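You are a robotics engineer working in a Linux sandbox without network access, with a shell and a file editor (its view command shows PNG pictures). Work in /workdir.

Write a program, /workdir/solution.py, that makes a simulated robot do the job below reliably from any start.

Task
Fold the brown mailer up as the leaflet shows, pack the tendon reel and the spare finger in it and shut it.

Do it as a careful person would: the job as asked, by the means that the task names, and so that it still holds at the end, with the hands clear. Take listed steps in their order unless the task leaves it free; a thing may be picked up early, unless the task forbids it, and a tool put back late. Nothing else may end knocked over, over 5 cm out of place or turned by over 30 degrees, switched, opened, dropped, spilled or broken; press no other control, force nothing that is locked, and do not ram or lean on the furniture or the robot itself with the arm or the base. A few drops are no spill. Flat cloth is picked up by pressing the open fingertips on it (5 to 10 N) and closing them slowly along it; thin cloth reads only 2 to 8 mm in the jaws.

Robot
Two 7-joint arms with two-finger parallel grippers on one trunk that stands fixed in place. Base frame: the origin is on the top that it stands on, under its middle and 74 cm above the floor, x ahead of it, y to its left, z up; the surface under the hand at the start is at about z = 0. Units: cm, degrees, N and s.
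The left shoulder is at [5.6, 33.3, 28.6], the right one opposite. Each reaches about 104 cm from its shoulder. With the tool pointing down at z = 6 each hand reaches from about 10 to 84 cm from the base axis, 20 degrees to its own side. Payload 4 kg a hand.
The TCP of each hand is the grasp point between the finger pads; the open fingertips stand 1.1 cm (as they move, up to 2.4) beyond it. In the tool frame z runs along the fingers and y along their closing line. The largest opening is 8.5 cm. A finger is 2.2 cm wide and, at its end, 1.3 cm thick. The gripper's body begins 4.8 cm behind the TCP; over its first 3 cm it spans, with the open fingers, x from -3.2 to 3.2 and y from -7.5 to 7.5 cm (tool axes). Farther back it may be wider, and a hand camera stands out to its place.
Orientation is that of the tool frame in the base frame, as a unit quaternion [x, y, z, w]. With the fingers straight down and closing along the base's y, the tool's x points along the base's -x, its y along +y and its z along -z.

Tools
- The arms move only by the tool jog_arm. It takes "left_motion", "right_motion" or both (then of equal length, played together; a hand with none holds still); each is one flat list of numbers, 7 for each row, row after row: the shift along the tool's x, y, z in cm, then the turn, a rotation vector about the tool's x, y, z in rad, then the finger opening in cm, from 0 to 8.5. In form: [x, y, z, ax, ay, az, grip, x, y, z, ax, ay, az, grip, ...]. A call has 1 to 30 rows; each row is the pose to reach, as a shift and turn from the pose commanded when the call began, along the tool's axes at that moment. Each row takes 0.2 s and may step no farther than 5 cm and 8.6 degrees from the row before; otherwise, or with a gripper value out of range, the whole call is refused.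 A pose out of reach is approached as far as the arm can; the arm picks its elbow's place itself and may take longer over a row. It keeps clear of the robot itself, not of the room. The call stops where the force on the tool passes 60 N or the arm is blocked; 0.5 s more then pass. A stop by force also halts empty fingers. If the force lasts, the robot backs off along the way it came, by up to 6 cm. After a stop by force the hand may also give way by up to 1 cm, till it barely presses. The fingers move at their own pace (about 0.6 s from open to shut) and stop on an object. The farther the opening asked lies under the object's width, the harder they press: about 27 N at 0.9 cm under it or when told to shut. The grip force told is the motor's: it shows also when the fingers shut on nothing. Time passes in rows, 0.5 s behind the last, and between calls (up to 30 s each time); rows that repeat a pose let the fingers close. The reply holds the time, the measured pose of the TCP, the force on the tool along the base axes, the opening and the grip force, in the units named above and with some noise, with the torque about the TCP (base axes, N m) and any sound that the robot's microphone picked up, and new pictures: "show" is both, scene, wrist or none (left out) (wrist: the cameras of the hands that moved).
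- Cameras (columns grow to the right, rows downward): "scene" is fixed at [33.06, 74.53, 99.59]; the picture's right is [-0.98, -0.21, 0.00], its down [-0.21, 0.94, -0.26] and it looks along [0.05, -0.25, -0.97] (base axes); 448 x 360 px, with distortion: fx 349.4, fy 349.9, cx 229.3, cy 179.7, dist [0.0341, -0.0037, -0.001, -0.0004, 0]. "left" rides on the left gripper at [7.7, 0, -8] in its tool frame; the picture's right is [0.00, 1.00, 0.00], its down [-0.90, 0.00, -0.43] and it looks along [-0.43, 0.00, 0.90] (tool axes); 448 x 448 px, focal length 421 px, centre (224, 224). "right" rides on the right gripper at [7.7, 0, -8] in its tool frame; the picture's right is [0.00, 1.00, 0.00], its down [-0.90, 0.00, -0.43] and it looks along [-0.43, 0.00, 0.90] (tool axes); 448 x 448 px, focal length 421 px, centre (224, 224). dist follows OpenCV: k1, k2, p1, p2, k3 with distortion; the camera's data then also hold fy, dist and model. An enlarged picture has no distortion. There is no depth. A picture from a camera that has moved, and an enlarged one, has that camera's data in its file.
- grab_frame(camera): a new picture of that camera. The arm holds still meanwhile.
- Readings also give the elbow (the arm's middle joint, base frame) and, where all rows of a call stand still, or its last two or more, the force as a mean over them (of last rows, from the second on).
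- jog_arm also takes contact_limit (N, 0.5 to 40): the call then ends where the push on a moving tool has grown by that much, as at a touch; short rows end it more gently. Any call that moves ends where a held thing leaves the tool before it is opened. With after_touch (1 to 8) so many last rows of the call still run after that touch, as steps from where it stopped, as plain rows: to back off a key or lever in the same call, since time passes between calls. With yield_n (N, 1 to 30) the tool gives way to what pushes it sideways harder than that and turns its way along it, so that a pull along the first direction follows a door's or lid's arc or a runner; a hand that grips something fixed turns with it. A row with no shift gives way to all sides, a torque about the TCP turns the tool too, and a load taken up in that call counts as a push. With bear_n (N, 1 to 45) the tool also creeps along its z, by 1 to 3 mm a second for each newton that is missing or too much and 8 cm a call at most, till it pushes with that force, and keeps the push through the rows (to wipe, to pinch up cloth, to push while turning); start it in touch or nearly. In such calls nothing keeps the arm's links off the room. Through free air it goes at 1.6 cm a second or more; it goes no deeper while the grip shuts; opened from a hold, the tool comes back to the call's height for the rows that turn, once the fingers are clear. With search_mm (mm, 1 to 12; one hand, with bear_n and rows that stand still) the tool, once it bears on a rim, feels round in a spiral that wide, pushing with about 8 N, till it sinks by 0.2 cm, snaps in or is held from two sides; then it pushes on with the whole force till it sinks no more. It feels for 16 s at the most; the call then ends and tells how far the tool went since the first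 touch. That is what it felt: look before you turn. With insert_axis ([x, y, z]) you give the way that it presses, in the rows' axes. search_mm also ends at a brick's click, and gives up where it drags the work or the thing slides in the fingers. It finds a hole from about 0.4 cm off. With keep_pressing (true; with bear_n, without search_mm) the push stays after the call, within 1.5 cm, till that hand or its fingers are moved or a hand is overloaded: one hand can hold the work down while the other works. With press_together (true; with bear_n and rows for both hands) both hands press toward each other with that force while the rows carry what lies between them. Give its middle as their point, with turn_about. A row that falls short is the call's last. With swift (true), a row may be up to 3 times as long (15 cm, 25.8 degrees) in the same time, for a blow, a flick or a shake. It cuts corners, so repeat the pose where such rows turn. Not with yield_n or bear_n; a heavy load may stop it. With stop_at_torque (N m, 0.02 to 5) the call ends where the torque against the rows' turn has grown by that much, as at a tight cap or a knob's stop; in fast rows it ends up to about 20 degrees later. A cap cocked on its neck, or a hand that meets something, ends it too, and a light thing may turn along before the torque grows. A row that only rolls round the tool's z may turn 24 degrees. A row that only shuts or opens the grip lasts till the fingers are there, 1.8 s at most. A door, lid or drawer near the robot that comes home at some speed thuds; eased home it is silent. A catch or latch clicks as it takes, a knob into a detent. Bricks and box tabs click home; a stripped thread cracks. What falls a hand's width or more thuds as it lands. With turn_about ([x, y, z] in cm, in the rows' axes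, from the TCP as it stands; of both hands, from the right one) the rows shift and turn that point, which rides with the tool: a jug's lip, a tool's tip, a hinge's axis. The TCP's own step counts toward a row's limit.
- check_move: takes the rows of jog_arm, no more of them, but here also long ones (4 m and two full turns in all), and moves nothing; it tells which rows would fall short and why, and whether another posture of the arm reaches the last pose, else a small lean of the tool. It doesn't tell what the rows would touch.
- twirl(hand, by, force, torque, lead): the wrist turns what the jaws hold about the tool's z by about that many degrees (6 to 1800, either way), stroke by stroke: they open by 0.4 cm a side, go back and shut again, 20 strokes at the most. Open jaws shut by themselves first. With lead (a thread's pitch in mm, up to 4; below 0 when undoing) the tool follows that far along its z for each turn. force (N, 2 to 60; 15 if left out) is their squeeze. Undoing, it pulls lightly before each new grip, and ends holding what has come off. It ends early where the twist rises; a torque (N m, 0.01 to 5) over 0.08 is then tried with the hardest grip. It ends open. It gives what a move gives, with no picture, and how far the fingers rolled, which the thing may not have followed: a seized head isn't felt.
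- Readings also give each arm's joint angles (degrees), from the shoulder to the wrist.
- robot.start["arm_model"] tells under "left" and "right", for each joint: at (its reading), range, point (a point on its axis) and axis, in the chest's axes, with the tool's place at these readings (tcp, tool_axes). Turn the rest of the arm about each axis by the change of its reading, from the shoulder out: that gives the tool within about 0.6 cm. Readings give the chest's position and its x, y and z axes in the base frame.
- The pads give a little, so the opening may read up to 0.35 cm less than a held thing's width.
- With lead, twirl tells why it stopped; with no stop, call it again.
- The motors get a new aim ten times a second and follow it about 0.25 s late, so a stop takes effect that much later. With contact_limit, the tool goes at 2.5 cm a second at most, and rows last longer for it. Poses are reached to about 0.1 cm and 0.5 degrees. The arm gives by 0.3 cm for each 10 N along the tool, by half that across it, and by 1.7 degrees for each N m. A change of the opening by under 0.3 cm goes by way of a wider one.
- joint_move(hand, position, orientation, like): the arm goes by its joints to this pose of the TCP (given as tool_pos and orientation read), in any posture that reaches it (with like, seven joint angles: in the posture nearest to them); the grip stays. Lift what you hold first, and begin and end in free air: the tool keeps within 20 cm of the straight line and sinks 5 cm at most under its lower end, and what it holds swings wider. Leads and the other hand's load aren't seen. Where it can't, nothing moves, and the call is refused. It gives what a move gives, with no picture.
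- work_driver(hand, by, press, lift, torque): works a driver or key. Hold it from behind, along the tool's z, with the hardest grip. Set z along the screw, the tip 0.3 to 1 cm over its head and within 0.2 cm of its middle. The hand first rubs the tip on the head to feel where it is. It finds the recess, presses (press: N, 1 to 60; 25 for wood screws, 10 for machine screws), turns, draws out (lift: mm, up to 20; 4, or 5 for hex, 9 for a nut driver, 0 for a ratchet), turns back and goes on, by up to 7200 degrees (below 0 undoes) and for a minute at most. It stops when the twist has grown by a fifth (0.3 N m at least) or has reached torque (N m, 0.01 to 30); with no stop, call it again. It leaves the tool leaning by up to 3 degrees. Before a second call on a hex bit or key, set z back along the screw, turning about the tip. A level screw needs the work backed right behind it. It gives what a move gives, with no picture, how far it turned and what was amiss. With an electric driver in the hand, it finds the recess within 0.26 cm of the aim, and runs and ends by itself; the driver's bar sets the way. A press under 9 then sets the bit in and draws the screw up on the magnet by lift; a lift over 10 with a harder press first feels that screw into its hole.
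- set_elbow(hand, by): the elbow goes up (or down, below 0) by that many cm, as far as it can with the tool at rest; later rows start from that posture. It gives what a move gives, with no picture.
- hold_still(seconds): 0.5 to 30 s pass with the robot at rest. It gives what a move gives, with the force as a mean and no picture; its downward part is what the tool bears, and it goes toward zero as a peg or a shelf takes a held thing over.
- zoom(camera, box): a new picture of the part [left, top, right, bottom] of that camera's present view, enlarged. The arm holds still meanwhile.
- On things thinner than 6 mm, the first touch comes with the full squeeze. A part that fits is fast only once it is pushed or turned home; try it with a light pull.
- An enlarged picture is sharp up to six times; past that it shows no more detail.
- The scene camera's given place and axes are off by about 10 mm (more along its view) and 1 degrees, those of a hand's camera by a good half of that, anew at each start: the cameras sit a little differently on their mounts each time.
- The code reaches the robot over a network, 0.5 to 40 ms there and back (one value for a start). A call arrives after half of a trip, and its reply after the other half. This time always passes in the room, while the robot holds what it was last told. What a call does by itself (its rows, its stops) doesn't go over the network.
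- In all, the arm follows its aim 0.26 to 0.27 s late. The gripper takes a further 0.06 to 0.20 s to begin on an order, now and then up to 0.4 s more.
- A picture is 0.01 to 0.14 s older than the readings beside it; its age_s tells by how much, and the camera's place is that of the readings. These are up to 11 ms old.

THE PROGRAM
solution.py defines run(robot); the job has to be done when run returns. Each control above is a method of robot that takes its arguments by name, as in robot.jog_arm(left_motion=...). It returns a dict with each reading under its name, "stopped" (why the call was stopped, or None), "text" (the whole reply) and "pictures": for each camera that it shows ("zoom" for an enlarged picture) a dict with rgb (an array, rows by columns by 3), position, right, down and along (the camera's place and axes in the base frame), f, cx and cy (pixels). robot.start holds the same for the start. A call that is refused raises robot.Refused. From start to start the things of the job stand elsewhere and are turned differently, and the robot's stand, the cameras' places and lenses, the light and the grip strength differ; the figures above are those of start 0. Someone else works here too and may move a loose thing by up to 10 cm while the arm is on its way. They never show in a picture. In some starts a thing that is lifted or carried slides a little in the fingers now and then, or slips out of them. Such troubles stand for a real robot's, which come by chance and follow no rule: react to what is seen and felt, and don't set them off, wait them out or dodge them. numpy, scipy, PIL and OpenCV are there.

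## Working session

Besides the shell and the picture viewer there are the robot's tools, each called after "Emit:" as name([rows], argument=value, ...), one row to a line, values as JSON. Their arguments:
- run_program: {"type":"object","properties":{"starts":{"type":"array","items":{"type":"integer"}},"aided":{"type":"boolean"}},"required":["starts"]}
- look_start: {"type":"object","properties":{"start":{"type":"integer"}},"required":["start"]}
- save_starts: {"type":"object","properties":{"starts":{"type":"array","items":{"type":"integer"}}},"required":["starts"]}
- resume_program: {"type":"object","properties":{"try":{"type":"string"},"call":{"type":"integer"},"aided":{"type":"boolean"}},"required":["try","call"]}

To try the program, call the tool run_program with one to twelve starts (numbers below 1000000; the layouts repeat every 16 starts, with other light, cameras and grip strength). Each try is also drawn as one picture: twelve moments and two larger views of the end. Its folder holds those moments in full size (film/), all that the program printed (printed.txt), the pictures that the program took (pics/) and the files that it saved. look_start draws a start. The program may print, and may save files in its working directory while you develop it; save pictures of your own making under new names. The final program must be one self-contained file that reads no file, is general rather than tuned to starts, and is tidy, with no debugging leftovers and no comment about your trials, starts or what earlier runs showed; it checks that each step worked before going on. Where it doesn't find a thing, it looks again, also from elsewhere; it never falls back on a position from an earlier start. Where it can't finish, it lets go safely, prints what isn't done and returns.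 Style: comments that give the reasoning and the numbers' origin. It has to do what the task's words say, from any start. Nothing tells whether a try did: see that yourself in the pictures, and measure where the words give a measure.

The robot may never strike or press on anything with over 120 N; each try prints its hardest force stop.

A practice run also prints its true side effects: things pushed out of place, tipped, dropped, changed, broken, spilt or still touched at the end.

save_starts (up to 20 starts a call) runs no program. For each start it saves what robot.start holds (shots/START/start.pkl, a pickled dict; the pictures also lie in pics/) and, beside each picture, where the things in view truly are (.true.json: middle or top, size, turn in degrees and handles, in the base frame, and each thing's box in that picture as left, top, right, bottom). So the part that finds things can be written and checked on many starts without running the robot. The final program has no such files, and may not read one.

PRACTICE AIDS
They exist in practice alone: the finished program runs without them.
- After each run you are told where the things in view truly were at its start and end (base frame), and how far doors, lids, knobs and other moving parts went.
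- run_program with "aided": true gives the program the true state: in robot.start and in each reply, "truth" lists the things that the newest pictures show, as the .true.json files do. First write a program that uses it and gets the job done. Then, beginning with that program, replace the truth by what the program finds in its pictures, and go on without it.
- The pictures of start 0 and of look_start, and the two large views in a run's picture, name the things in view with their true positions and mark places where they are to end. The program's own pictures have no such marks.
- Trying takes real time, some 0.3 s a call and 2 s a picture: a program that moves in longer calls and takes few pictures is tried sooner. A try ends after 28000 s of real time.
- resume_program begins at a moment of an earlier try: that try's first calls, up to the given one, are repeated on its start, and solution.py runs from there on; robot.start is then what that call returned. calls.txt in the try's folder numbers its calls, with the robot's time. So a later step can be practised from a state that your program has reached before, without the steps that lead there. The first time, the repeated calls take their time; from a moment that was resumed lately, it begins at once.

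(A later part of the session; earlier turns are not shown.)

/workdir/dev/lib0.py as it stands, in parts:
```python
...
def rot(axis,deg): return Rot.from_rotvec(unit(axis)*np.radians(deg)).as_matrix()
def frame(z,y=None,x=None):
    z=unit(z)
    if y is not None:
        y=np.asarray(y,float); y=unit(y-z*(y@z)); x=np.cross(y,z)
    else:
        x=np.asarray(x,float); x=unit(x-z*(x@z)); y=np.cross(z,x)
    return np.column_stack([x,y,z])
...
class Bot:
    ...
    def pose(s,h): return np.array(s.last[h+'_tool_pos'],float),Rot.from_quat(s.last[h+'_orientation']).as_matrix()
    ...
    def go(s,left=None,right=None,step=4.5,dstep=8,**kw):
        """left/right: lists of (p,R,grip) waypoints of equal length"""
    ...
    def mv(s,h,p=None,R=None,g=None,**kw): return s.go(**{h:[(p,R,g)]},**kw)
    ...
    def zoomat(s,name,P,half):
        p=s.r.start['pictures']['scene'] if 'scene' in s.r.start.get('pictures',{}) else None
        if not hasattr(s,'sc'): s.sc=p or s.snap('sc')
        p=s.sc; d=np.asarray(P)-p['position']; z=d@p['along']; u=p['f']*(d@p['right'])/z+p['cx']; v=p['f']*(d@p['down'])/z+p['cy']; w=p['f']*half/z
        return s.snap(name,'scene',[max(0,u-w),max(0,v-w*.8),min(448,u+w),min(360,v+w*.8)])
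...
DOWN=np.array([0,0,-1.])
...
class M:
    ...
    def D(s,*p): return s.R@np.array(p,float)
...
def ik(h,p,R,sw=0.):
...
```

View /workdir/v/a.png

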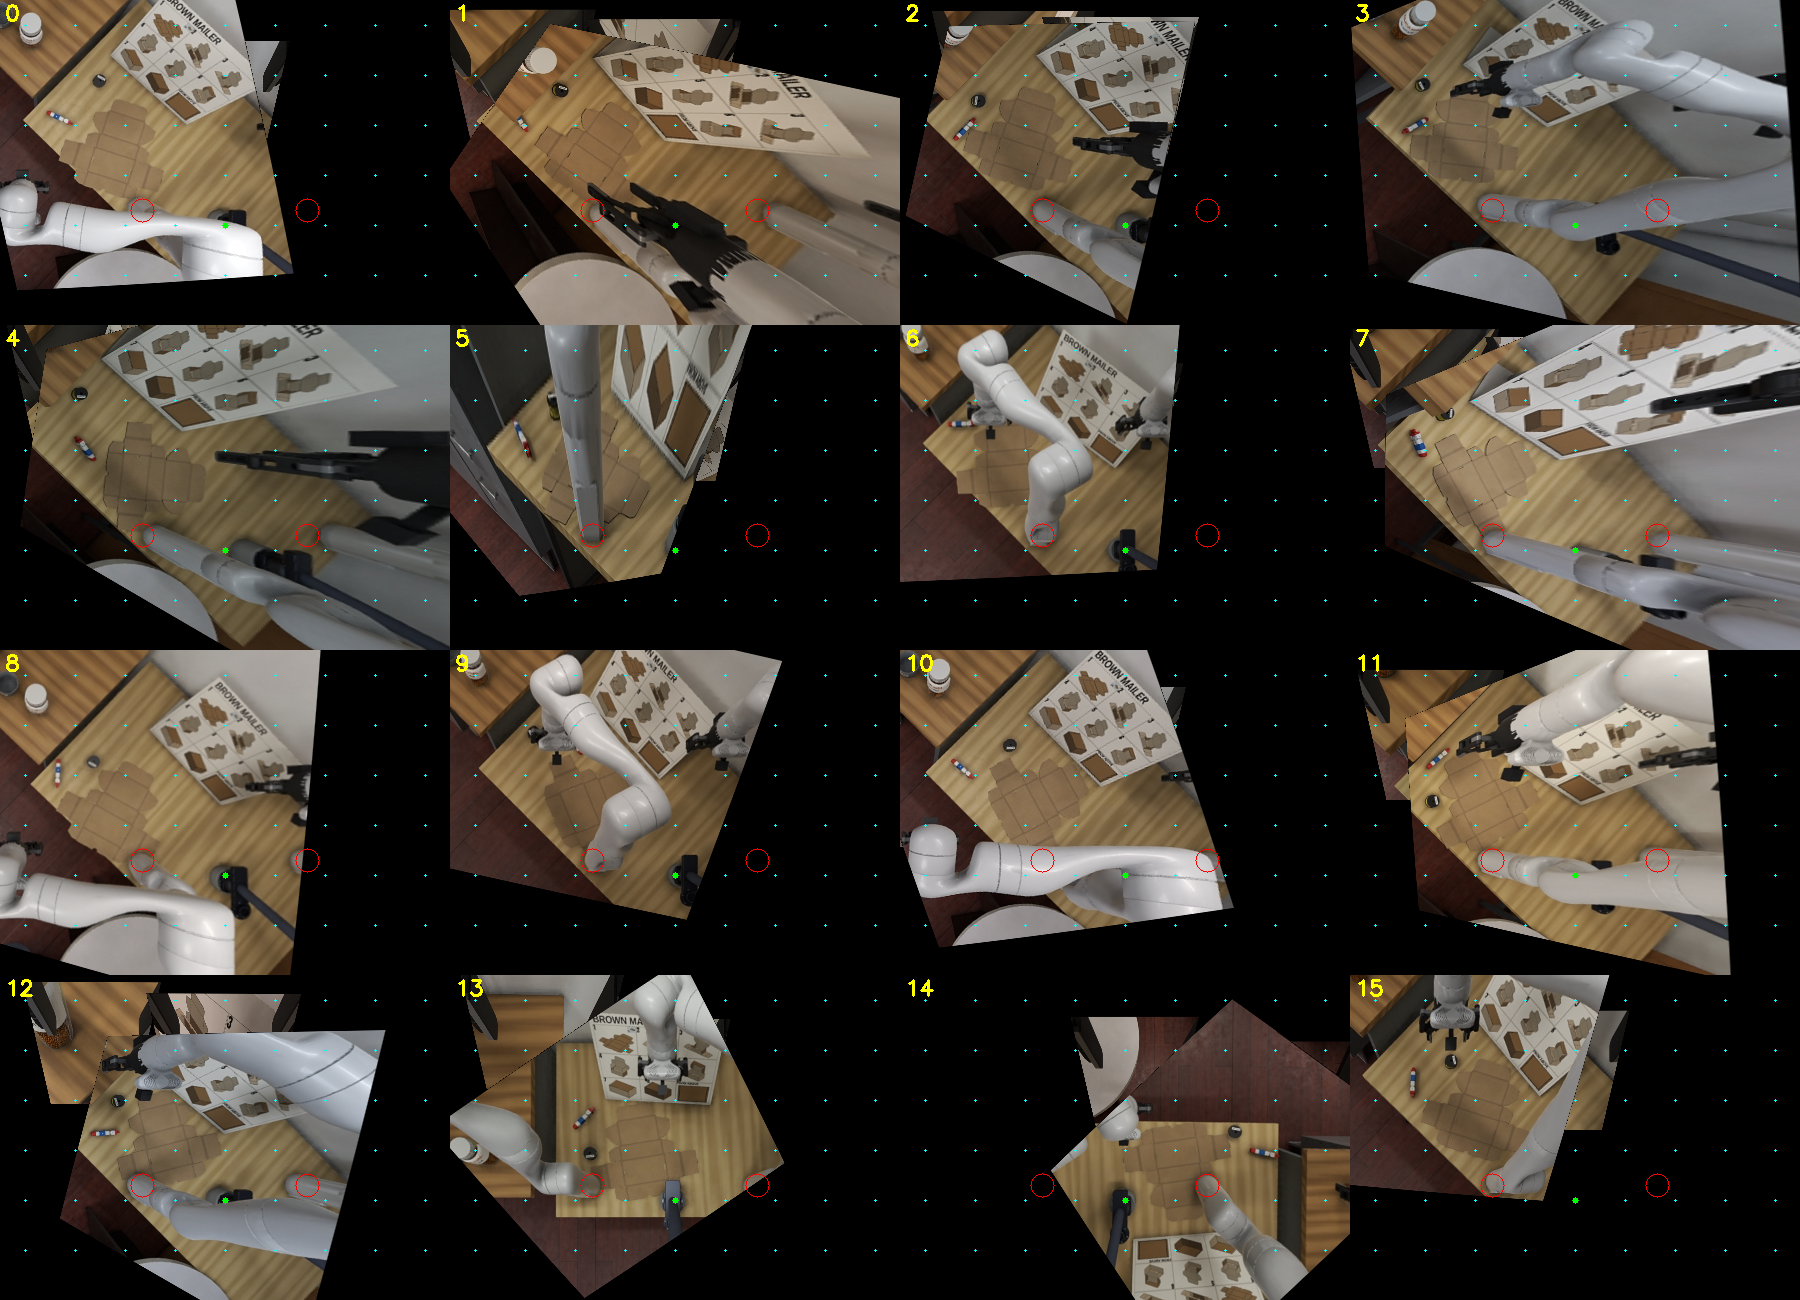

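```bash
cd /workdir; python - <<'E'
import pickle,numpy as np
for s in (0,13,14):
    d=pickle.load(open(f'shots/{s}/start.pkl','rb'))
    if s==0: print(d.keys())
    for h in('left','right'):
        m=d['arm_model'][h]
        if s==0: print(m)
        print(s,h,d[h+'_tool_pos'],d[h+'_joint angles'],d[h+'_elbow'])
for s in range(16):
    d=pickle.load(open(f'shots/{s}/start.pkl','rb')); print(s,d['left_tool_pos'],d['right_tool_pos'],np.round(d['pictures']['scene']['position']))
E
./sheet v/b.png 3 1.3 shots/{12,13,14,4,1,8}/pics/*scene.png
```

```text
dict_keys(['stopped', 'text', 't', 'left_tool_pos', 'left_orientation', 'left_wrist_force', 'left_wrist_torque', 'left_grip_width', 'left_gripper_force', 'left_joint angles', 'left_elbow', 'right_tool_pos', 'right_orientation', 'right_wrist_force', 'right_wrist_torque', 'right_grip_width', 'right_gripper_force', 'right_joint angles', 'right_elbow', 'chest position', 'chest axes', 'pictures', 'arm_model'])
{'at': [-53.39, 25.99, 28.25, 84.13, -12.53, 72.95, -97.1], 'range': [[-175.0, 175.0], [-126.0, 126.0], [-175.0, 175.0], [2.0, 145.0], [-175.0, 175.0], [-117.0, 117.0], [-175.0, 175.0]], 'point': [[6.0, 33.0, -12.83], [5.57, 33.32, 0.0], [10.55, 41.1, 18.91], [16.66, 48.38, 37.69], [19.75, 68.05, 31.47], [21.02, 78.1, 28.38], [21.04, 78.12, 11.63]], 'axis': [[0.0, 0.0, -1.0], [-0.8028, 0.5963, 0.0], [0.2613, 0.3517, 0.8989], [-0.9608, 0.1838, 0.2074], [0.1185, 0.949, -0.2921], [-0.9923, 0.1238, -0.0002], [0.0003, 0.0012, -1.0]], 'slides': [False, False, False, False, False, False, False], 'tcp': [21.05, 78.13, -2.57], 'tool_axes': [[-1.0, 0.0003, -0.0003], [0.0003, 1.0, 0.0012], [0.0003, 0.0012, -1.0]]}
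0 left [21.05, 78.13, 26.01] [-53.4, 26.0, 28.2, 84.1, -12.5, 72.9, -97.1] [16.68, 48.07, 66.28]
{'at': [45.2, 23.14, -1.23, 88.64, 0.5, 68.19, 133.48], 'range': [[-175.0, 175.0], [-126.0, 126.0], [-175.0, 175.0], [2.0, 145.0], [-175.0, 175.0], [-117.0, 117.0], [-175.0, 175.0]], 'point': [[6.0, -33.0, -12.83], [6.38, -33.38, 0.0], [12.66, -27.96, 19.35], [18.02, -21.66, 38.7], [30.88, -7.17, 30.98], [37.63, -0.02, 27.05], [37.63, 0.01, 10.3]], 'axis': [[0.0, 0.0, 1.0], [-0.7096, 0.7047, 0.0], [-0.2769, -0.2788, -0.9196], [-0.7234, 0.6904, 0.0085], [-0.639, -0.674, 0.3708], [-0.7256, 0.6881, 0.0003], [-0.0003, -0.0007, 1.0]], 'slides': [False, False, False, False, False, False, False], 'tcp': [37.63, 0.02, -3.9], 'tool_axes': [[-1.0, 0.0, -0.0003], [0.0, 1.0, 0.0007], [0.0003, 0.0007, -1.0]]}
0 right [37.61, 0.02, 24.67] [45.2, 23.1, -1.2, 88.6, 0.5, 68.2, 133.5] [18.15, -21.64, 67.46]
13 left [42.39, 53.5, 33.46] [-1.2, 16.3, 38.8, 85.2, -10.2, 82.1, -139.7] [18.22, 33.98, 68.97]
13 right [37.49, 3.18, 23.77] [48.1, 26.5, -1.2, 85.1, 0.6, 68.5, 130.7] [18.97, -19.3, 66.03]
14 left [37.45, -3.72, 24.45] [38.7, 27.8, -16.6, 83.1, 8.1, 70.3, 123.7] [21.57, 21.2, 66.24]
14 right [16.93, -66.27, 32.27] [-43.3, 6.0, 32.4, 98.2, -3.3, 76.8, -103.7] [8.84, -36.8, 70.37]
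0 [21.05, 78.13, 26.01] [37.61, 0.02, 24.67] [ 33.  75. 100.]
1 [41.08, 63.02, 31.25] [37.34, 4.46, 31.26] [ 72. 105.  69.]
2 [37.88, 45.03, 33.34] [37.59, 1.95, 31.73] [45. 98. 88.]
3 [45.21, 60.14, 23.78] [37.3, 4.71, 32.54] [ 26. 132. 104.]
4 [43.43, 55.69, 32.58] [36.93, 7.16, 26.03] [ 50. 115.  65.]
5 [46.1, 59.47, 23.96] [37.45, 3.72, 34.1] [-54.  27.  35.]
6 [37.59, 48.98, 31.59] [37.45, 3.42, 25.41] [ -6.  42. 130.]
7 [42.62, 62.01, 31.63] [37.45, 3.55, 33.05] [ 32. 126.  49.]
8 [20.78, 78.16, 24.98] [36.93, 7.34, 30.62] [ 38.  69. 101.]
9 [38.15, 48.4, 33.68] [37.44, 3.81, 30.9] [ -2.  49. 132.]
10 [20.8, 78.16, 31.29] [37.53, 2.55, 25.71] [28. 78. 97.]
11 [39.56, 57.94, 29.36] [37.56, 2.27, 24.55] [21. 96. 81.]
12 [47.63, 53.45, 26.81] [37.61, 0.65, 31.08] [35. 83. 83.]
13 [42.39, 53.5, 33.46] [37.49, 3.18, 23.77] [ -1.   2. 102.]
14 [37.45, -3.72, 24.45] [16.93, -66.27, 32.27] [ 40. -11.  99.]
15 [43.55, 54.29, 32.14] [37.19, 5.56, 26.25] [ 3. 58. 96.]
```

View /workdir/v/b.png

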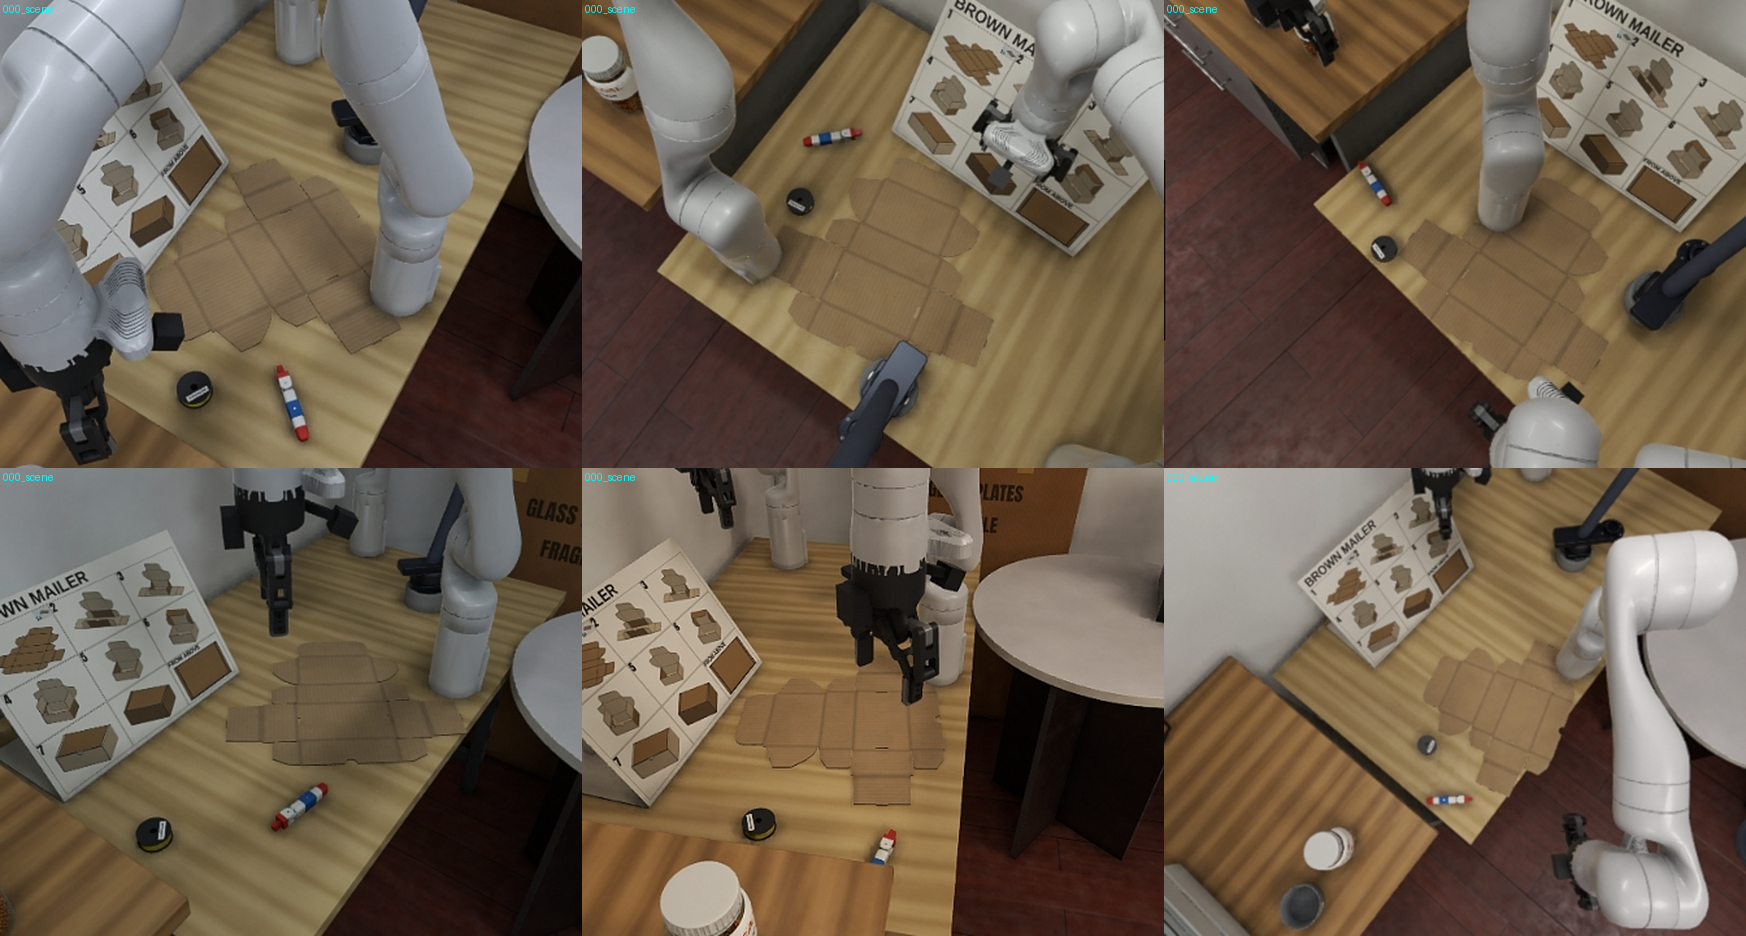

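```bash
cd /workdir; cat > dev/e6.py <<'E'
import pickle
def run(robot):
    b=Bot(robot); D={}
    def snap(n,P,half):
        p=b.zoomat(n,P,half); D[n]=(p,b.pose('left'),b.last['left_grip_width'],b.last['left_joint angles'],b.last['left_elbow'])
    P=np.array([38,55,22.])
    b.mv('left',P,frame(DOWN,x=[1,0,0]))
    snap('g0',P+[0,0,10],17)
    b.go(left=[(None,None,0)]*3); snap('g1',P+[0,0,4],10)
    b.mv('left',P,frame(DOWN,x=[0,1,0])); snap('g2',P+[0,0,10],17); snap('g3',P+[0,0,4],10)
    b.go(left=[(None,None,4)]*3); snap('g4',P+[0,0,4],10)
    b.go(left=[(None,None,8.5)]*3); snap('g5',P+[0,0,4],10)
    b.mv('left',[26,26,22],frame(DOWN,x=[0.7,-.7,0]))
    b.mv('left',[24,18,24],frame([-.75,-.3,-.6],x=[0,0,1])@rot([0,0,1],180)); 
    p=b.snap('m0','left'); D['m0']=(p,)
    pickle.dump(D,open('D.pkl','wb'))
E
./mk dev/lib0.py dev/e6.py; sed -i 's/^    b.mv(.left.,\[26,26,22\].*/    b.strict=False; pickle.dump(D,open("D.pkl","wb")); return/' solution.py
```

```text
(no output)
```

Emit:
run_program(starts=[7], aided=true)

```text
start 7: the program ran to its end; ended at 14 s after 12 calls; force stops 0; side effects: none; picture: runs/018_start7/film.png
truly, at the start (base frame, cm): brown mailer middle [27.7, 42.6, 0.1], turned -152.0 degrees; tendon reel middle [55.9, 53.7, 0.9], turned -5.0 degrees; brown mailer inside top [27.9, 42.2, 0.3], turned -152.0 degrees; spare finger middle [44.3, 64.1, 1.0], turned 22.0 degrees; brown mailer left inner wall middle [43.9, 51.1, 0.1], turned to -0.0 degrees (shut 90.0, open 0.0); brown mailer left front ear middle [33.4, 54.6, 0.1], turned to -0.0 degrees (shut 90.0, open 0.0); brown mailer left wall top middle [41.0, 49.6, 0.1], turned to -0.0 degrees (shut 90.0, open 0.0); brown mailer left outer wall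 middle [38.1, 48.1, 0.1], turned to -0.0 degrees (shut 90.0, open 0.0); leaflet middle [58.0, 20.4, 13.3], turned -123.0 degrees; brown mailer tuck flap middle [38.8, 21.5, 0.1], turned to -0.0 degrees (shut 90.0, open 0.0); brown mailer left back ear middle [40.8, 40.5, 0.1], turned to 0.0 degrees (shut 90.0, open 0.0); brown mailer front wall middle [23.9, 49.8, 0.1], turned to 0.0 degrees (shut 90.0, open 0.0); brown mailer right lid wing middle [26.4, 23.6, 0.1], turned to 0.0 degrees (shut 90.0, open 0.0); brown mailer lid middle [35.2, 28.3, 0.1], turned to -0.0 degrees (shut 90.0, open 0.0); brown mailer back wall middle [31.5, 35.4, 0.1], turned to -0.0 degrees (shut 90.0, open 0.0); brown mailer left lid wing middle [44.0, 32.9, 0.1], turned to 0.0 degrees (shut 90.0, open 0.0)
truly, at the end (base frame, cm): brown mailer middle [27.7, 42.6, 0.1], turned -152.0 degrees; tendon reel middle [55.9, 53.7, 0.9], turned -5.0 degrees; brown mailer inside top [27.9, 42.2, 0.3], turned -152.0 degrees; spare finger middle [44.3, 64.1, 1.0], turned 22.0 degrees; brown mailer left front ear middle [33.4, 54.6, 0.1], turned to -0.0 degrees (shut 90.0, open 0.0); brown mailer left wall top middle [41.0, 49.6, 0.1], turned to -0.0 degrees (shut 90.0, open 0.0); brown mailer left outer wall middle [38.1, 48.1, 0.1], turned to -0.0 degrees (shut 90.0, open 0.0); brown mailer left inner wall middle [43.9, 51.1, 0.1], turned to -0.0 degrees (shut 90.0, open 0.0); brown mailer left back ear middle [40.8, 40.5, 0.1], turned to 0.0 degrees (shut 90.0, open 0.0); brown mailer front wall middle [23.9, 49.8, 0.1], turned to 0.0 degrees (shut 90.0, open 0.0); brown mailer back wall middle [31.5, 35.4, 0.1], turned to -0.0 degrees (shut 90.0, open 0.0); brown mailer left lid wing middle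 [44.0, 32.9, 0.1], turned to 0.0 degrees (shut 90.0, open 0.0); brown mailer right front ear middle [14.5, 44.7, 0.1], turned to -0.0 degrees (shut 90.0, open 0.0); brown mailer lid middle [35.2, 28.3, 0.1], turned to -0.0 degrees (shut 90.0, open 0.0); brown mailer right outer wall middle [17.3, 37.1, 0.1], turned to -0.0 degrees (shut 90.0, open 0.0); leaflet middle [58.0, 20.4, 13.3], turned -123.0 degrees
truly, parts that move: brown mailer left inner wall turns from 90 (shut) to 0 (open) degrees: -0 at the start, -0 to -0 on the way, -0 at the end; brown mailer left front ear turns from 90 (shut) to 0 (open) degrees: -0 at the start, -0 to -0 on the way, -0 at the end; brown mailer left wall top turns from 90 (shut) to 0 (open) degrees: -0 at the start, -0 to -0 on the way, -0 at the end; brown mailer left outer wall turns from 90 (shut) to 0 (open) degrees: -0 at the start, -0 to -0 on the way, -0 at the end; brown mailer tuck flap turns from 90 (shut) to 0 (open) degrees: -0 at the start, -0 to -0 on the way, -0 at the end; brown mailer left back ear turns from 90 (shut) to 0 (open) degrees: 0 at the start, 0 to 0 on the way, 0 at the end; brown mailer front wall turns from 90 (shut) to 0 (open) degrees: 0 at the start, 0 to 0 on the way, 0 at the end; brown mailer right lid wing turns from 90 (shut) to 0 (open) degrees: 0 at the start, 0 to 0 on the way, 0 at the end
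```

```bash
cd /workdir; cat > dev/gm.py <<'E'
import pickle,numpy as np,cv2
from PIL import Image
D=pickle.load(open('runs/018_start7/D.pkl','rb'))
def tip(g): return np.interp(g,[0,2,4,6,8.5],[2.4,2.43,2.25,1.87,1.09])
def boxes(g):
    t=tip(g); h=g/2
    B=[(-1.1,1.1,h,h+.72,t-3.75,t),(-1.15,1.15,h+.6,h+1.5,t-2.5,t-.6),(-1.35,1.35,h+.6,h+2.3,t-4,t-2.5),(-1.95,1.95,h+.6,h+3.25,t-6,t-4),
       (-1.95,1.95,1,min(7.5,h+4.7),-6.3,t-5.8),(-1.95,1.95,0,6.4+.12*g,-9.5,-5.2),(-3.75,3.75,0,4.3,-14,-6.3),(6.2,9.4,0,1.7,-10.2,-6.5),(3,8.5,0,4.6,-21,-14),(-6,-3,0,2,-15,-10)]
    return B
out=[]
for n,(p,(P,R),g,q,e) in D.items():
    im=cv2.resize(p['rgb'],None,fx=1.5,fy=1.5,interpolation=cv2.INTER_CUBIC); im=(255*(im/255.)**.6).astype('u1')
    def pr(X):
        d=P+X@R.T-p['position']; z=d@p['along']; return np.stack([p['f']*(d@p['right'])/z+p['cx'],p['f']*(d@p['down'])/z+p['cy']],-1)*1.5
    off=np.array([0,0.])
    for b in boxes(g if g>.5 else 0):
        for s in(1,-1):
            C=np.array([[x,s*y,z] for x in b[:2] for y in b[2:4] for z in b[4:]])
            cv2.polylines(im,[cv2.convexHull((pr(C)+off).astype('i4'))],True,(0,255,0),1)
    Image.fromarray(im).save(f'v/{n}.png')
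E
python dev/gm.py; ./sheet v/b.png 3 .9 v/g[0-5].png
```

```text
(no output)
```

View /workdir/v/b.png

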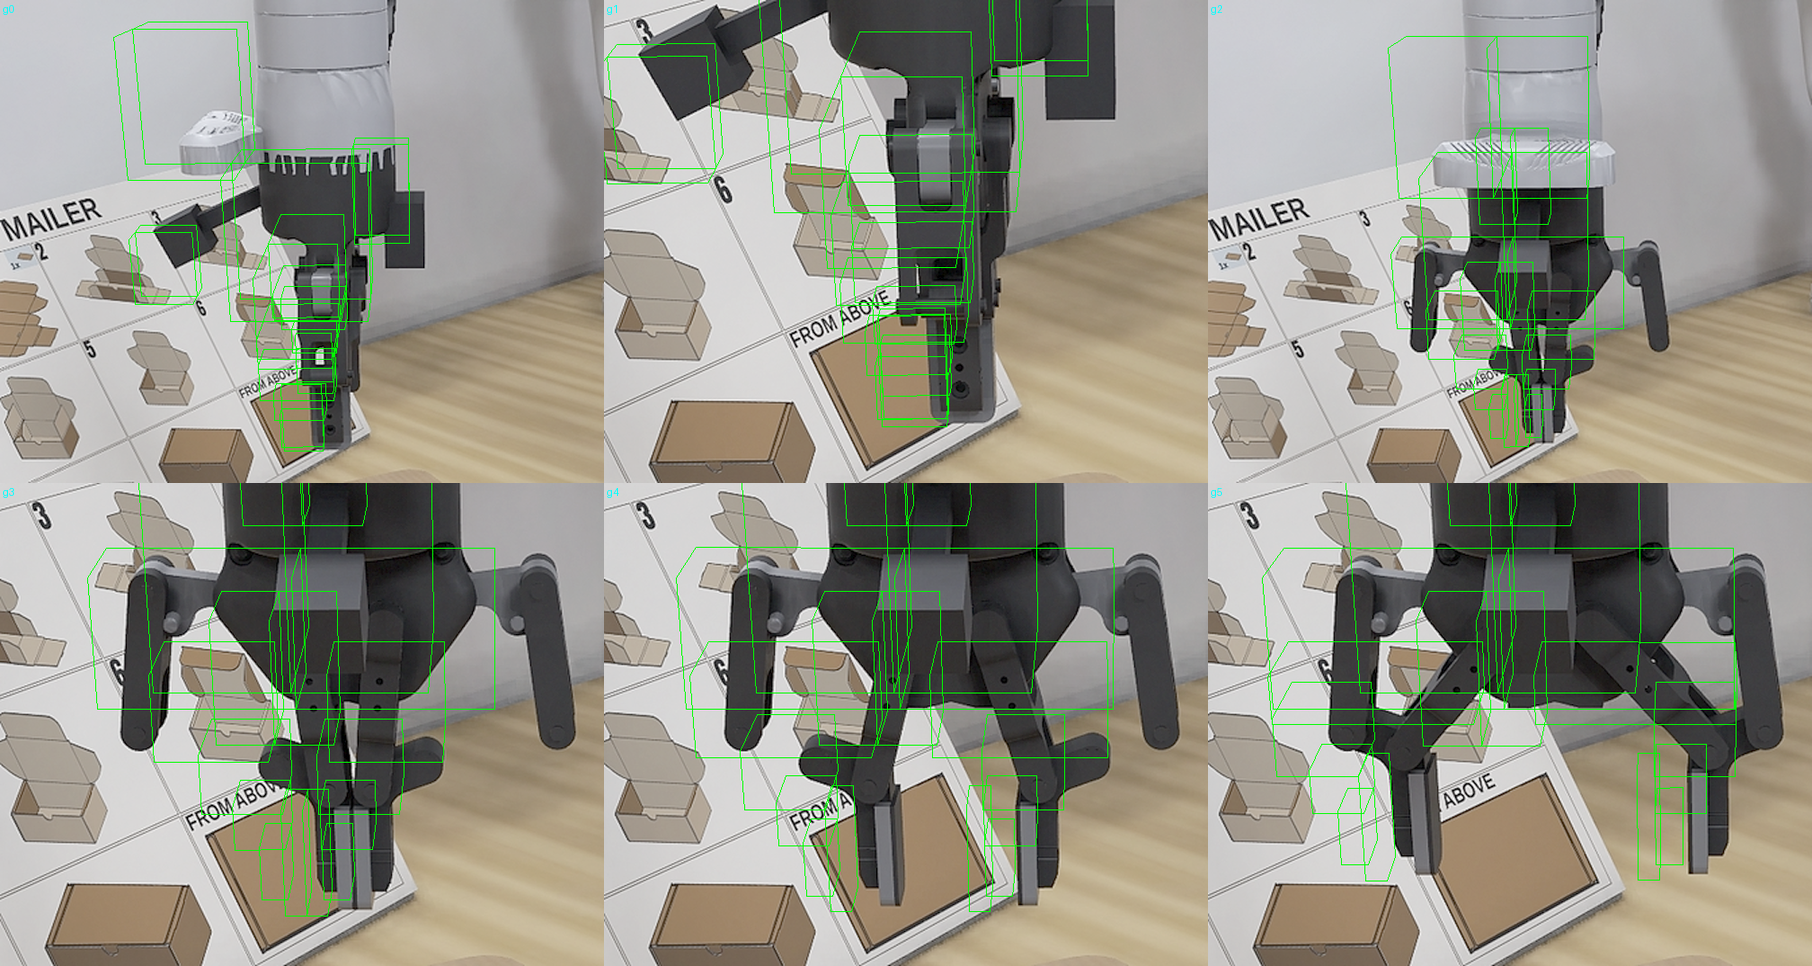

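```bash
cd /workdir
mkdir -p src; cat > src/a_core.py <<'E'
"""Fold the brown mailer as its leaflet shows, pack the reel and the spare finger, and shut it.

One hand holds the card while the other bends one crease at a time.  Every bend is a stroke
written in the mailer's own frame; a small planner picks the hand, its lean and the hold, and
slides the card to a better place on the table when nothing fits where it lies.
Units: cm, degrees, N, s.
"""
import itertools
from collections import namedtuple

import cv2
import numpy as np
from scipy import ndimage, optimize, sparse
from scipy.sparse.csgraph import dijkstra
from scipy.spatial.transform import Rotation

X, Y, Z = np.eye(3)
HANDS = ('left', 'right')
OTHER = {'left': 'right', 'right': 'left'}
SIGN = {'left': -1, 'right': 1}          # of the mailer's sides, along its own X


class Trouble(Exception):
    """A step cannot be done or did not work."""


# ---------------------------------------------------------------------------- small geometry

def norm(v):
    return np.sqrt((np.asarray(v) ** 2).sum(-1))


def unit(v):
    return np.asarray(v, float) / norm(v)[..., None]


def rot(axis, degrees):
    """Rotation matrices about one axis; degrees may be an array."""
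    cross = np.cross(np.eye(3), unit(axis))
    a = np.radians(degrees)[..., None, None]
    return np.eye(3) + np.sin(a) * cross + (1 - np.cos(a)) * (cross @ cross)


def apply(R, v):
    return (R @ np.asarray(v, float)[..., None])[..., 0]


def rotvec(R):
    return Rotation.from_matrix(R).as_rotvec()


def wrap(degrees):
    return (np.asarray(degrees) + 180) % 360 - 180


def heading(v):
    return np.degrees(np.arctan2(v[..., 1], v[..., 0]))


def ramp(x, start, end):
    """0 before start, 1 after end, linear between."""
    return float(np.clip((x - start) / (end - start), 0, 1))


def upright(yaw):
    """The tool pointing straight down, its x (the camera's side) towards this heading."""
    return rot(Z, yaw) @ np.diag([1., -1., -1.])


def leaned(R, towards, degrees):
    """The tool R with its wrist leaned towards a level direction."""
    return rot(np.cross(Z, towards), degrees) @ R


def to_world(site, points):
    """Mailer frame to base frame; a site is the mailer's (x, y, yaw)."""
    return np.asarray(points, float) @ rot(Z, site[2]).T + [site[0], site[1], 0]


# ---------------------------------------------------------------------------- the card
# Mailer frame: origin under the middle of the base, +Y towards the lid, +X to its right.
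# The outline and the creases were measured in rectified close-ups of the flat blank.

CARD = 0.24                               # thickness; the creases lie at half of it
HALF_X, HALF_Y, HEIGHT = 8.7, 5.1, 6.05   # creases round the base, and the walls' height
LID, TUCK, WING_X, EAR_X = 10.0, 5.5, 7.75, 8.4
SIDE_END = 21.25                          # free edge of an inner wall in the flat blank
Panel = namedtuple('Panel', 'parent crease out outline')   # out: from the crease, when flat


def _panels():
    def both(half):
        return np.array(half + [(-x, y) for x, y in half[::-1]])

    panels = {
        'base': Panel(None, 0, Y, both([(8.7, -5.1), (8.7, 5.1)])),
        'front wall': Panel('base', 5.1, -Y, both([(8.4, -11.15), (8.4, -5.1)])),
        'back wall': Panel('base', 5.1, Y, both([(8.4, 5.1), (8.4, 11.15)])),
        'lid': Panel('back wall', 11.15, Y, both([(7.75, 11.15), (7.75, 21.15)])),
        'tuck flap': Panel('lid', 21.15, Y, both([(7.3, 21.15), (7.3, 24.4), (6.65, 26.0), (5.0, 26.65)])),
    }
    ear = np.array([(8.4, 5.4), (13.15, 5.4), (13.15, 9.4), (10.7, 10.9), (8.4, 11.0)])
    wing = np.array([(7.75, 11.4), (8.6, 11.5), (10.7, 12.9), (13.0, 15.6), (13.0, 18.8), (7.75, 20.6)])
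    for side, s in SIGN.items():
        for name, parent, crease, outline in (
                ('front ear', 'front wall', EAR_X, ear * [1, -1]),
                ('back ear', 'back wall', EAR_X, ear),
                ('lid wing', 'lid', WING_X, wing),
                ('outer wall', 'base', 8.7, [(8.7, -5.2), (14.75, -5.2), (14.75, 5.2), (8.7, 5.2)]),
                ('wall top', f'{side} outer wall', 14.75, [(14.75, -4.9), (15.35, -4.9), (15.35, 4.9), (14.75, 4.9)]),
                ('inner wall', f'{side} wall top', 15.35, [(15.35, -4.85), (21.25, -4.65), (21.25, 4.65), (15.35, 4.85)])):
            panels[f'{side} {name}'] = Panel(parent, crease, s * X, np.array(outline) * [s, 1])
    return panels


PANELS = _panels()


def along_outline(outline, spacing):
    """Points round a closed polygon, about so far apart."""
    ends = np.roll(outline, -1, 0)
    return np.concatenate([np.linspace(a, b, int(np.ceil(norm(b - a) / spacing)), endpoint=False)
                           for a, b in zip(outline, ends)])


def within(outline, points, margin=0.):
    contour = outline.astype('f4')
    return np.array([cv2.pointPolygonTest(contour, (float(x), float(y)), True) > margin for x, y in points], bool)


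def _dots(outline):
    """Rim and face of a panel as points, closer together than the hand's thinnest link (1.3)."""
    low, high = outline.min(0), outline.max(0)
    grid = np.mgrid[low[0]:high[0]:1.1, low[1]:high[1]:1.1].reshape(2, -1).T
    return np.concatenate([along_outline(outline, 0.8), grid[within(outline, grid, 0.4)]])


DOTS = {name: _dots(panel.outline) for name, panel in PANELS.items()}


def placement(name, folds):
    """(R, t) that take a panel from the flat blank to where these fold angles put it."""
    panel = PANELS[name]
    if panel.parent is None:
        return np.eye(3), np.zeros(3)
    R, t = placement(panel.parent, folds)
    if not folds.get(name):
        return R, t
    turn = rot(np.cross(panel.out, Z), folds[name])
    pivot = panel.out * panel.crease + Z * CARD / 2
    return R @ turn, t + R @ (pivot - turn @ pivot)


def on_panel(name, flat, folds, level=CARD / 2):
    """Where points of the flat blank are; level 0 is the outer face and CARD the inner one."""
    R, t = placement(name, folds)
    flat = np.asarray(flat, float)
    return flat @ R[:, :2].T + R[:, 2] * level + t


def raised_dots(folds, names=PANELS):
    """Points of the card that stand above the table, in the mailer frame."""
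    dots = np.concatenate([on_panel(name, DOTS[name], folds) for name in names])
    return np.concatenate([dots[dots[:, 2] > 0.5], [[0, 0, -99]]])


# ---------------------------------------------------------------------------- hand and arm
# Sizes in the tool frame, from side views of the gripper and from touching the table with it.

PAD_X, PAD_Y = 1.1, 0.72                  # half width and thickness of a fingertip
OPEN = 8.5
Pose = namedtuple('Pose', 'p R grip')


def tip_z(grip):
    """How far the fingertips stand beyond the TCP; they swing back as they open."""
    return np.interp(grip, [0, 2, 4, 6, 8.5], [2.4, 2.43, 2.25, 1.87, 1.09])


def hand_boxes(grip):
    """The hand as boxes (x0, x1, |y|0, |y|1, z0, z1); the first two are the finger's end."""
    t, h = tip_z(grip), grip / 2
    return np.array([
        (-1.1, 1.1, h, h + 0.72, t - 3.7, t),                    # pad
        (-0.8, 0.8, h + 0.6, h + 1.4, t - 3.6, t - 0.55),        # back of the finger
        (-1.95, 1.95, h + 0.1, h + 1.7, t - 4.8, t - 3.3),       # its joint
        (-0.8, 0.8, h + 1.4, h + 3.1, t - 5.7, t - 4.1),         # its lever
        (-1.95, 1.95, h * 0.7, h + 1.3, -6.5, t - 4.6),          # inner link
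        (-1.3, 1.3, 6.0, 7.45, -6.5, -2.9),                      # outer link: stays out when shut
        (-1.95, 1.95, -1, 2.8, -6.5, -4.8),                      # palm
        (-1.95, 1.95, -1, 7.0, -9.7, -6.3),
        (-5.3, 0, -1, 1.6, -12.5, -8.3),                         # plug
        (-4.0, 4.0, -1, 4.0, -31, -9.5),                         # body and wrist
        (4.0, 10.6, -1, 1.6, -13, -8.0),                         # hand camera
        (3.0, 8.4, -1, 4.9, -17.5, -13.8)])                      # the wrist's own camera housing


def hand_gap(pose, dots, parts=slice(None)):
    """Least distance, axis by axis, from some parts of the hand to a set of points."""
    q = ((dots - pose.p) @ pose.R).astype('f4')
    q[:, 1] = abs(q[:, 1])
    q = q[(abs(q[:, 0] - 2.6) < 11) & (q[:, 1] < 10.5) & (q[:, 2] < 5.5)].T[:, :, None]
    if not q.size:
        return 3.
    b = hand_boxes(pose.grip)[parts].T.astype('f4')
    return min(3., float(np.maximum(b[0::2, None] - q, q - b[1::2, None]).max(0).min()))


def lowest_link(pose):
    """Height of the hand's lowest point other than the fingers' ends."""
    b = hand_boxes(pose.grip)[2:]
    x, y, z = pose.R[2]
    return pose.p[2] + ((b[:, :2] * x).min(1) - b[:, 3] * abs(y) + (b[:, 4:] * z).min(1)).min()


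# The same hand as balls (x, y, z, radius) for the rougher tests against the room and the other arm.
BALLS = np.array([(0, s * y, z, r) for s in (1, -1)
                  for y, z, r in ((0.6, 1.0, 1.3), (1.2, -2.0, 2.2), (6.7, -4.0, 1.5), (5.8, -7.6, 2.4))]
                 + [(0, 0, -7, 3.4), (-0.6, 0, -11.5, 5.0), (8.5, 0, -10.2, 2.6), (6, 2.6, -15.6, 2.9),
                    (6, -2.6, -15.6, 2.9), (0, 0, -18, 4.5), (0, 0, -24.5, 4.9), (0, 0, -31, 6.0)])
BALL_SPREAD = np.zeros((len(BALLS), 3))
BALL_SPREAD[[0, 1, 4, 5], 1] = 0.5, 0.5, -0.5, -0.5             # the fingers' balls move with the opening
LINK_RADII = np.array([5.3] * 10)
ARM_RADII = np.concatenate([BALLS[:, 3], LINK_RADII])

# The arm, from robot.start['arm_model']: shoulder, upper arm, forearm, wrist centre to TCP.
SHOULDER = {'left': np.array([6, 33, 28.58]), 'right': np.array([6, -33, 28.58])}
UPPER_ARM, FOREARM, WRIST = 42.08, 31.43, 30.95


def hand_balls(p, R, grip):
    local = BALLS[:, :3] + np.asarray(grip)[..., None, None] * BALL_SPREAD
    return p[..., None, :] + local @ np.swapaxes(R, -1, -2)


def posture(hand, p, R):
    """Elbow, wrist and ease of the arm with its elbow up, as the robot carries it.

    Ease is the least margin to a joint's limit, in cm or in steps of 3 to 5 degrees; it is
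    negative where the pose should not be asked for.
    """
    axis = R[..., 2]
    wrist = p - WRIST * axis
    span = norm(wrist - SHOULDER[hand])
    towards = (wrist - SHOULDER[hand]) / span[..., None]
    level = norm(towards[..., :2]) + 1e-9
    cosine = np.clip((UPPER_ARM ** 2 + span ** 2 - FOREARM ** 2) / (2 * UPPER_ARM * span), -1, 1)
    up = (Z - towards * towards[..., 2:]) / level[..., None]
    elbow = SHOULDER[hand] + UPPER_ARM * (towards * cosine[..., None] + up * np.sqrt(1 - cosine ** 2)[..., None])
    fore = np.einsum('...i,...ij->...j', unit(wrist - elbow), R)     # the forearm in tool axes
    bend = np.degrees(np.arccos(np.clip(fore[..., 2], -1, 1)))       # joint 6
    roll = heading(fore)                                             # joint 7
    sideways = (towards[..., 0] * axis[..., 1] - towards[..., 1] * axis[..., 0]) / level
    under = (unit(wrist - elbow) * up).sum(-1) * (axis * towards).sum(-1) \
        - (unit(wrist - elbow) * towards).sum(-1) * (axis * up).sum(-1)
    twist = np.degrees(np.arctan2(abs(sideways), under))             # joint 5
    ease = np.minimum.reduce([71.5 - span, span - 25.5, span * level - 12,
                              (113 - bend) / 3, (bend - 14) / 3, (160 - abs(roll)) / 4, (110 - twist) / 5,
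                              (165 - abs(heading(towards))) / 5])
    return elbow, wrist, ease


def arm_balls(hand, p, R, grip, elbow=None):
    """Centres of the balls of hand, forearm and upper arm (ARM_RADII), and the arm's ease."""
    usual, wrist, ease = posture(hand, p, R)
    elbow = (usual if elbow is None else elbow)[..., None, :]
    fore = elbow + (wrist[..., None, :] - elbow) * np.linspace(0, 0.8, 5)[:, None]
    upper = SHOULDER[hand] + (elbow - SHOULDER[hand]) * np.linspace(0.17, 0.83, 5)[:, None]
    return np.concatenate([hand_balls(p, R, grip), fore, upper], -2), ease


def balls_gap(a, a_radii, b, b_radii):
    """Least gap between two sets of balls; leading axes broadcast."""
    squared = (a ** 2).sum(-1)[..., :, None] + (b ** 2).sum(-1)[..., None, :] - 2 * a @ np.swapaxes(b, -1, -2)
    return (np.sqrt(np.maximum(squared, 0)) - a_radii[:, None] - b_radii).min((-1, -2))

E
cat > /tmp/t1.py <<'E'
import sys; sys.path.insert(0,'/workdir/dev')
import lib0
exec(open('/workdir/src/a_core.py').read())
rng=np.random.default_rng(0)
for i in range(8):
    p=np.array([rng.uniform(20,50),rng.uniform(0,60),rng.uniform(2,20)]); R=leaned(upright(rng.uniform(-180,180)),rot(Z,rng.uniform(0,360))@X,rng.uniform(0,40))
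    q,E,W=lib0.ik('left',p,R); e,w,ease=posture('left',p,R)
    fore=unit(w-e)@R; tw=unit(w-SHOULDER['left']); lv=norm(tw[:2]); up=(Z-tw*tw[2])/lv; ax=R[:,2]; f=unit(w-e)
    sideways=(tw[0]*ax[1]-tw[1]*ax[0])/lv; under=(f@up)*(ax@tw)-(f@tw)*(ax@up)
    print(q,np.round([norm(E-e),heading(fore),np.degrees(np.arctan2(abs(sideways),under)),ease],1))
print(rot(Z,90)@X, upright(0), leaned(upright(0),X,30)[:,2])
E
python /tmp/t1.py
```

```text
[ 40.02  54.32   0.    89.93  16.83  69.93 123.35] [   0.  -123.3   16.8    9.2]
[ -18.39   21.     -0.    122.09    0.18   36.92 -138.38] [  0.  138.4   0.2   5.4]
[40.04 50.32  0.   61.23  3.39 89.85 76.08] [  0.  -76.1   3.4   7.7]
[ 49.72  37.9    0.   142.62  69.86  25.7   15.57] [  0.  -15.6  69.9   0.1]
[ 39.64  16.52   0.   115.8   29.36  59.12 129.42] [   0.  -129.4   29.4    7.6]
[  20.89   30.46    0.    133.41   49.29    8.15 -149.04] [  0.  149.   49.3  -1.9]
[-37.84   7.17   0.   125.61  -4.7   34.71  92.61] [  0.  -92.6   4.7   6.9]
[  -0.31   28.68   -0.    125.88  -43.06   37.62 -102.82] [  0.  102.8  43.1   7.9]
[0. 1. 0.] [[ 1.  0.  0.]
 [ 0. -1.  0.]
 [ 0.  0. -1.]] [-0.5   0.   -0.87]
```

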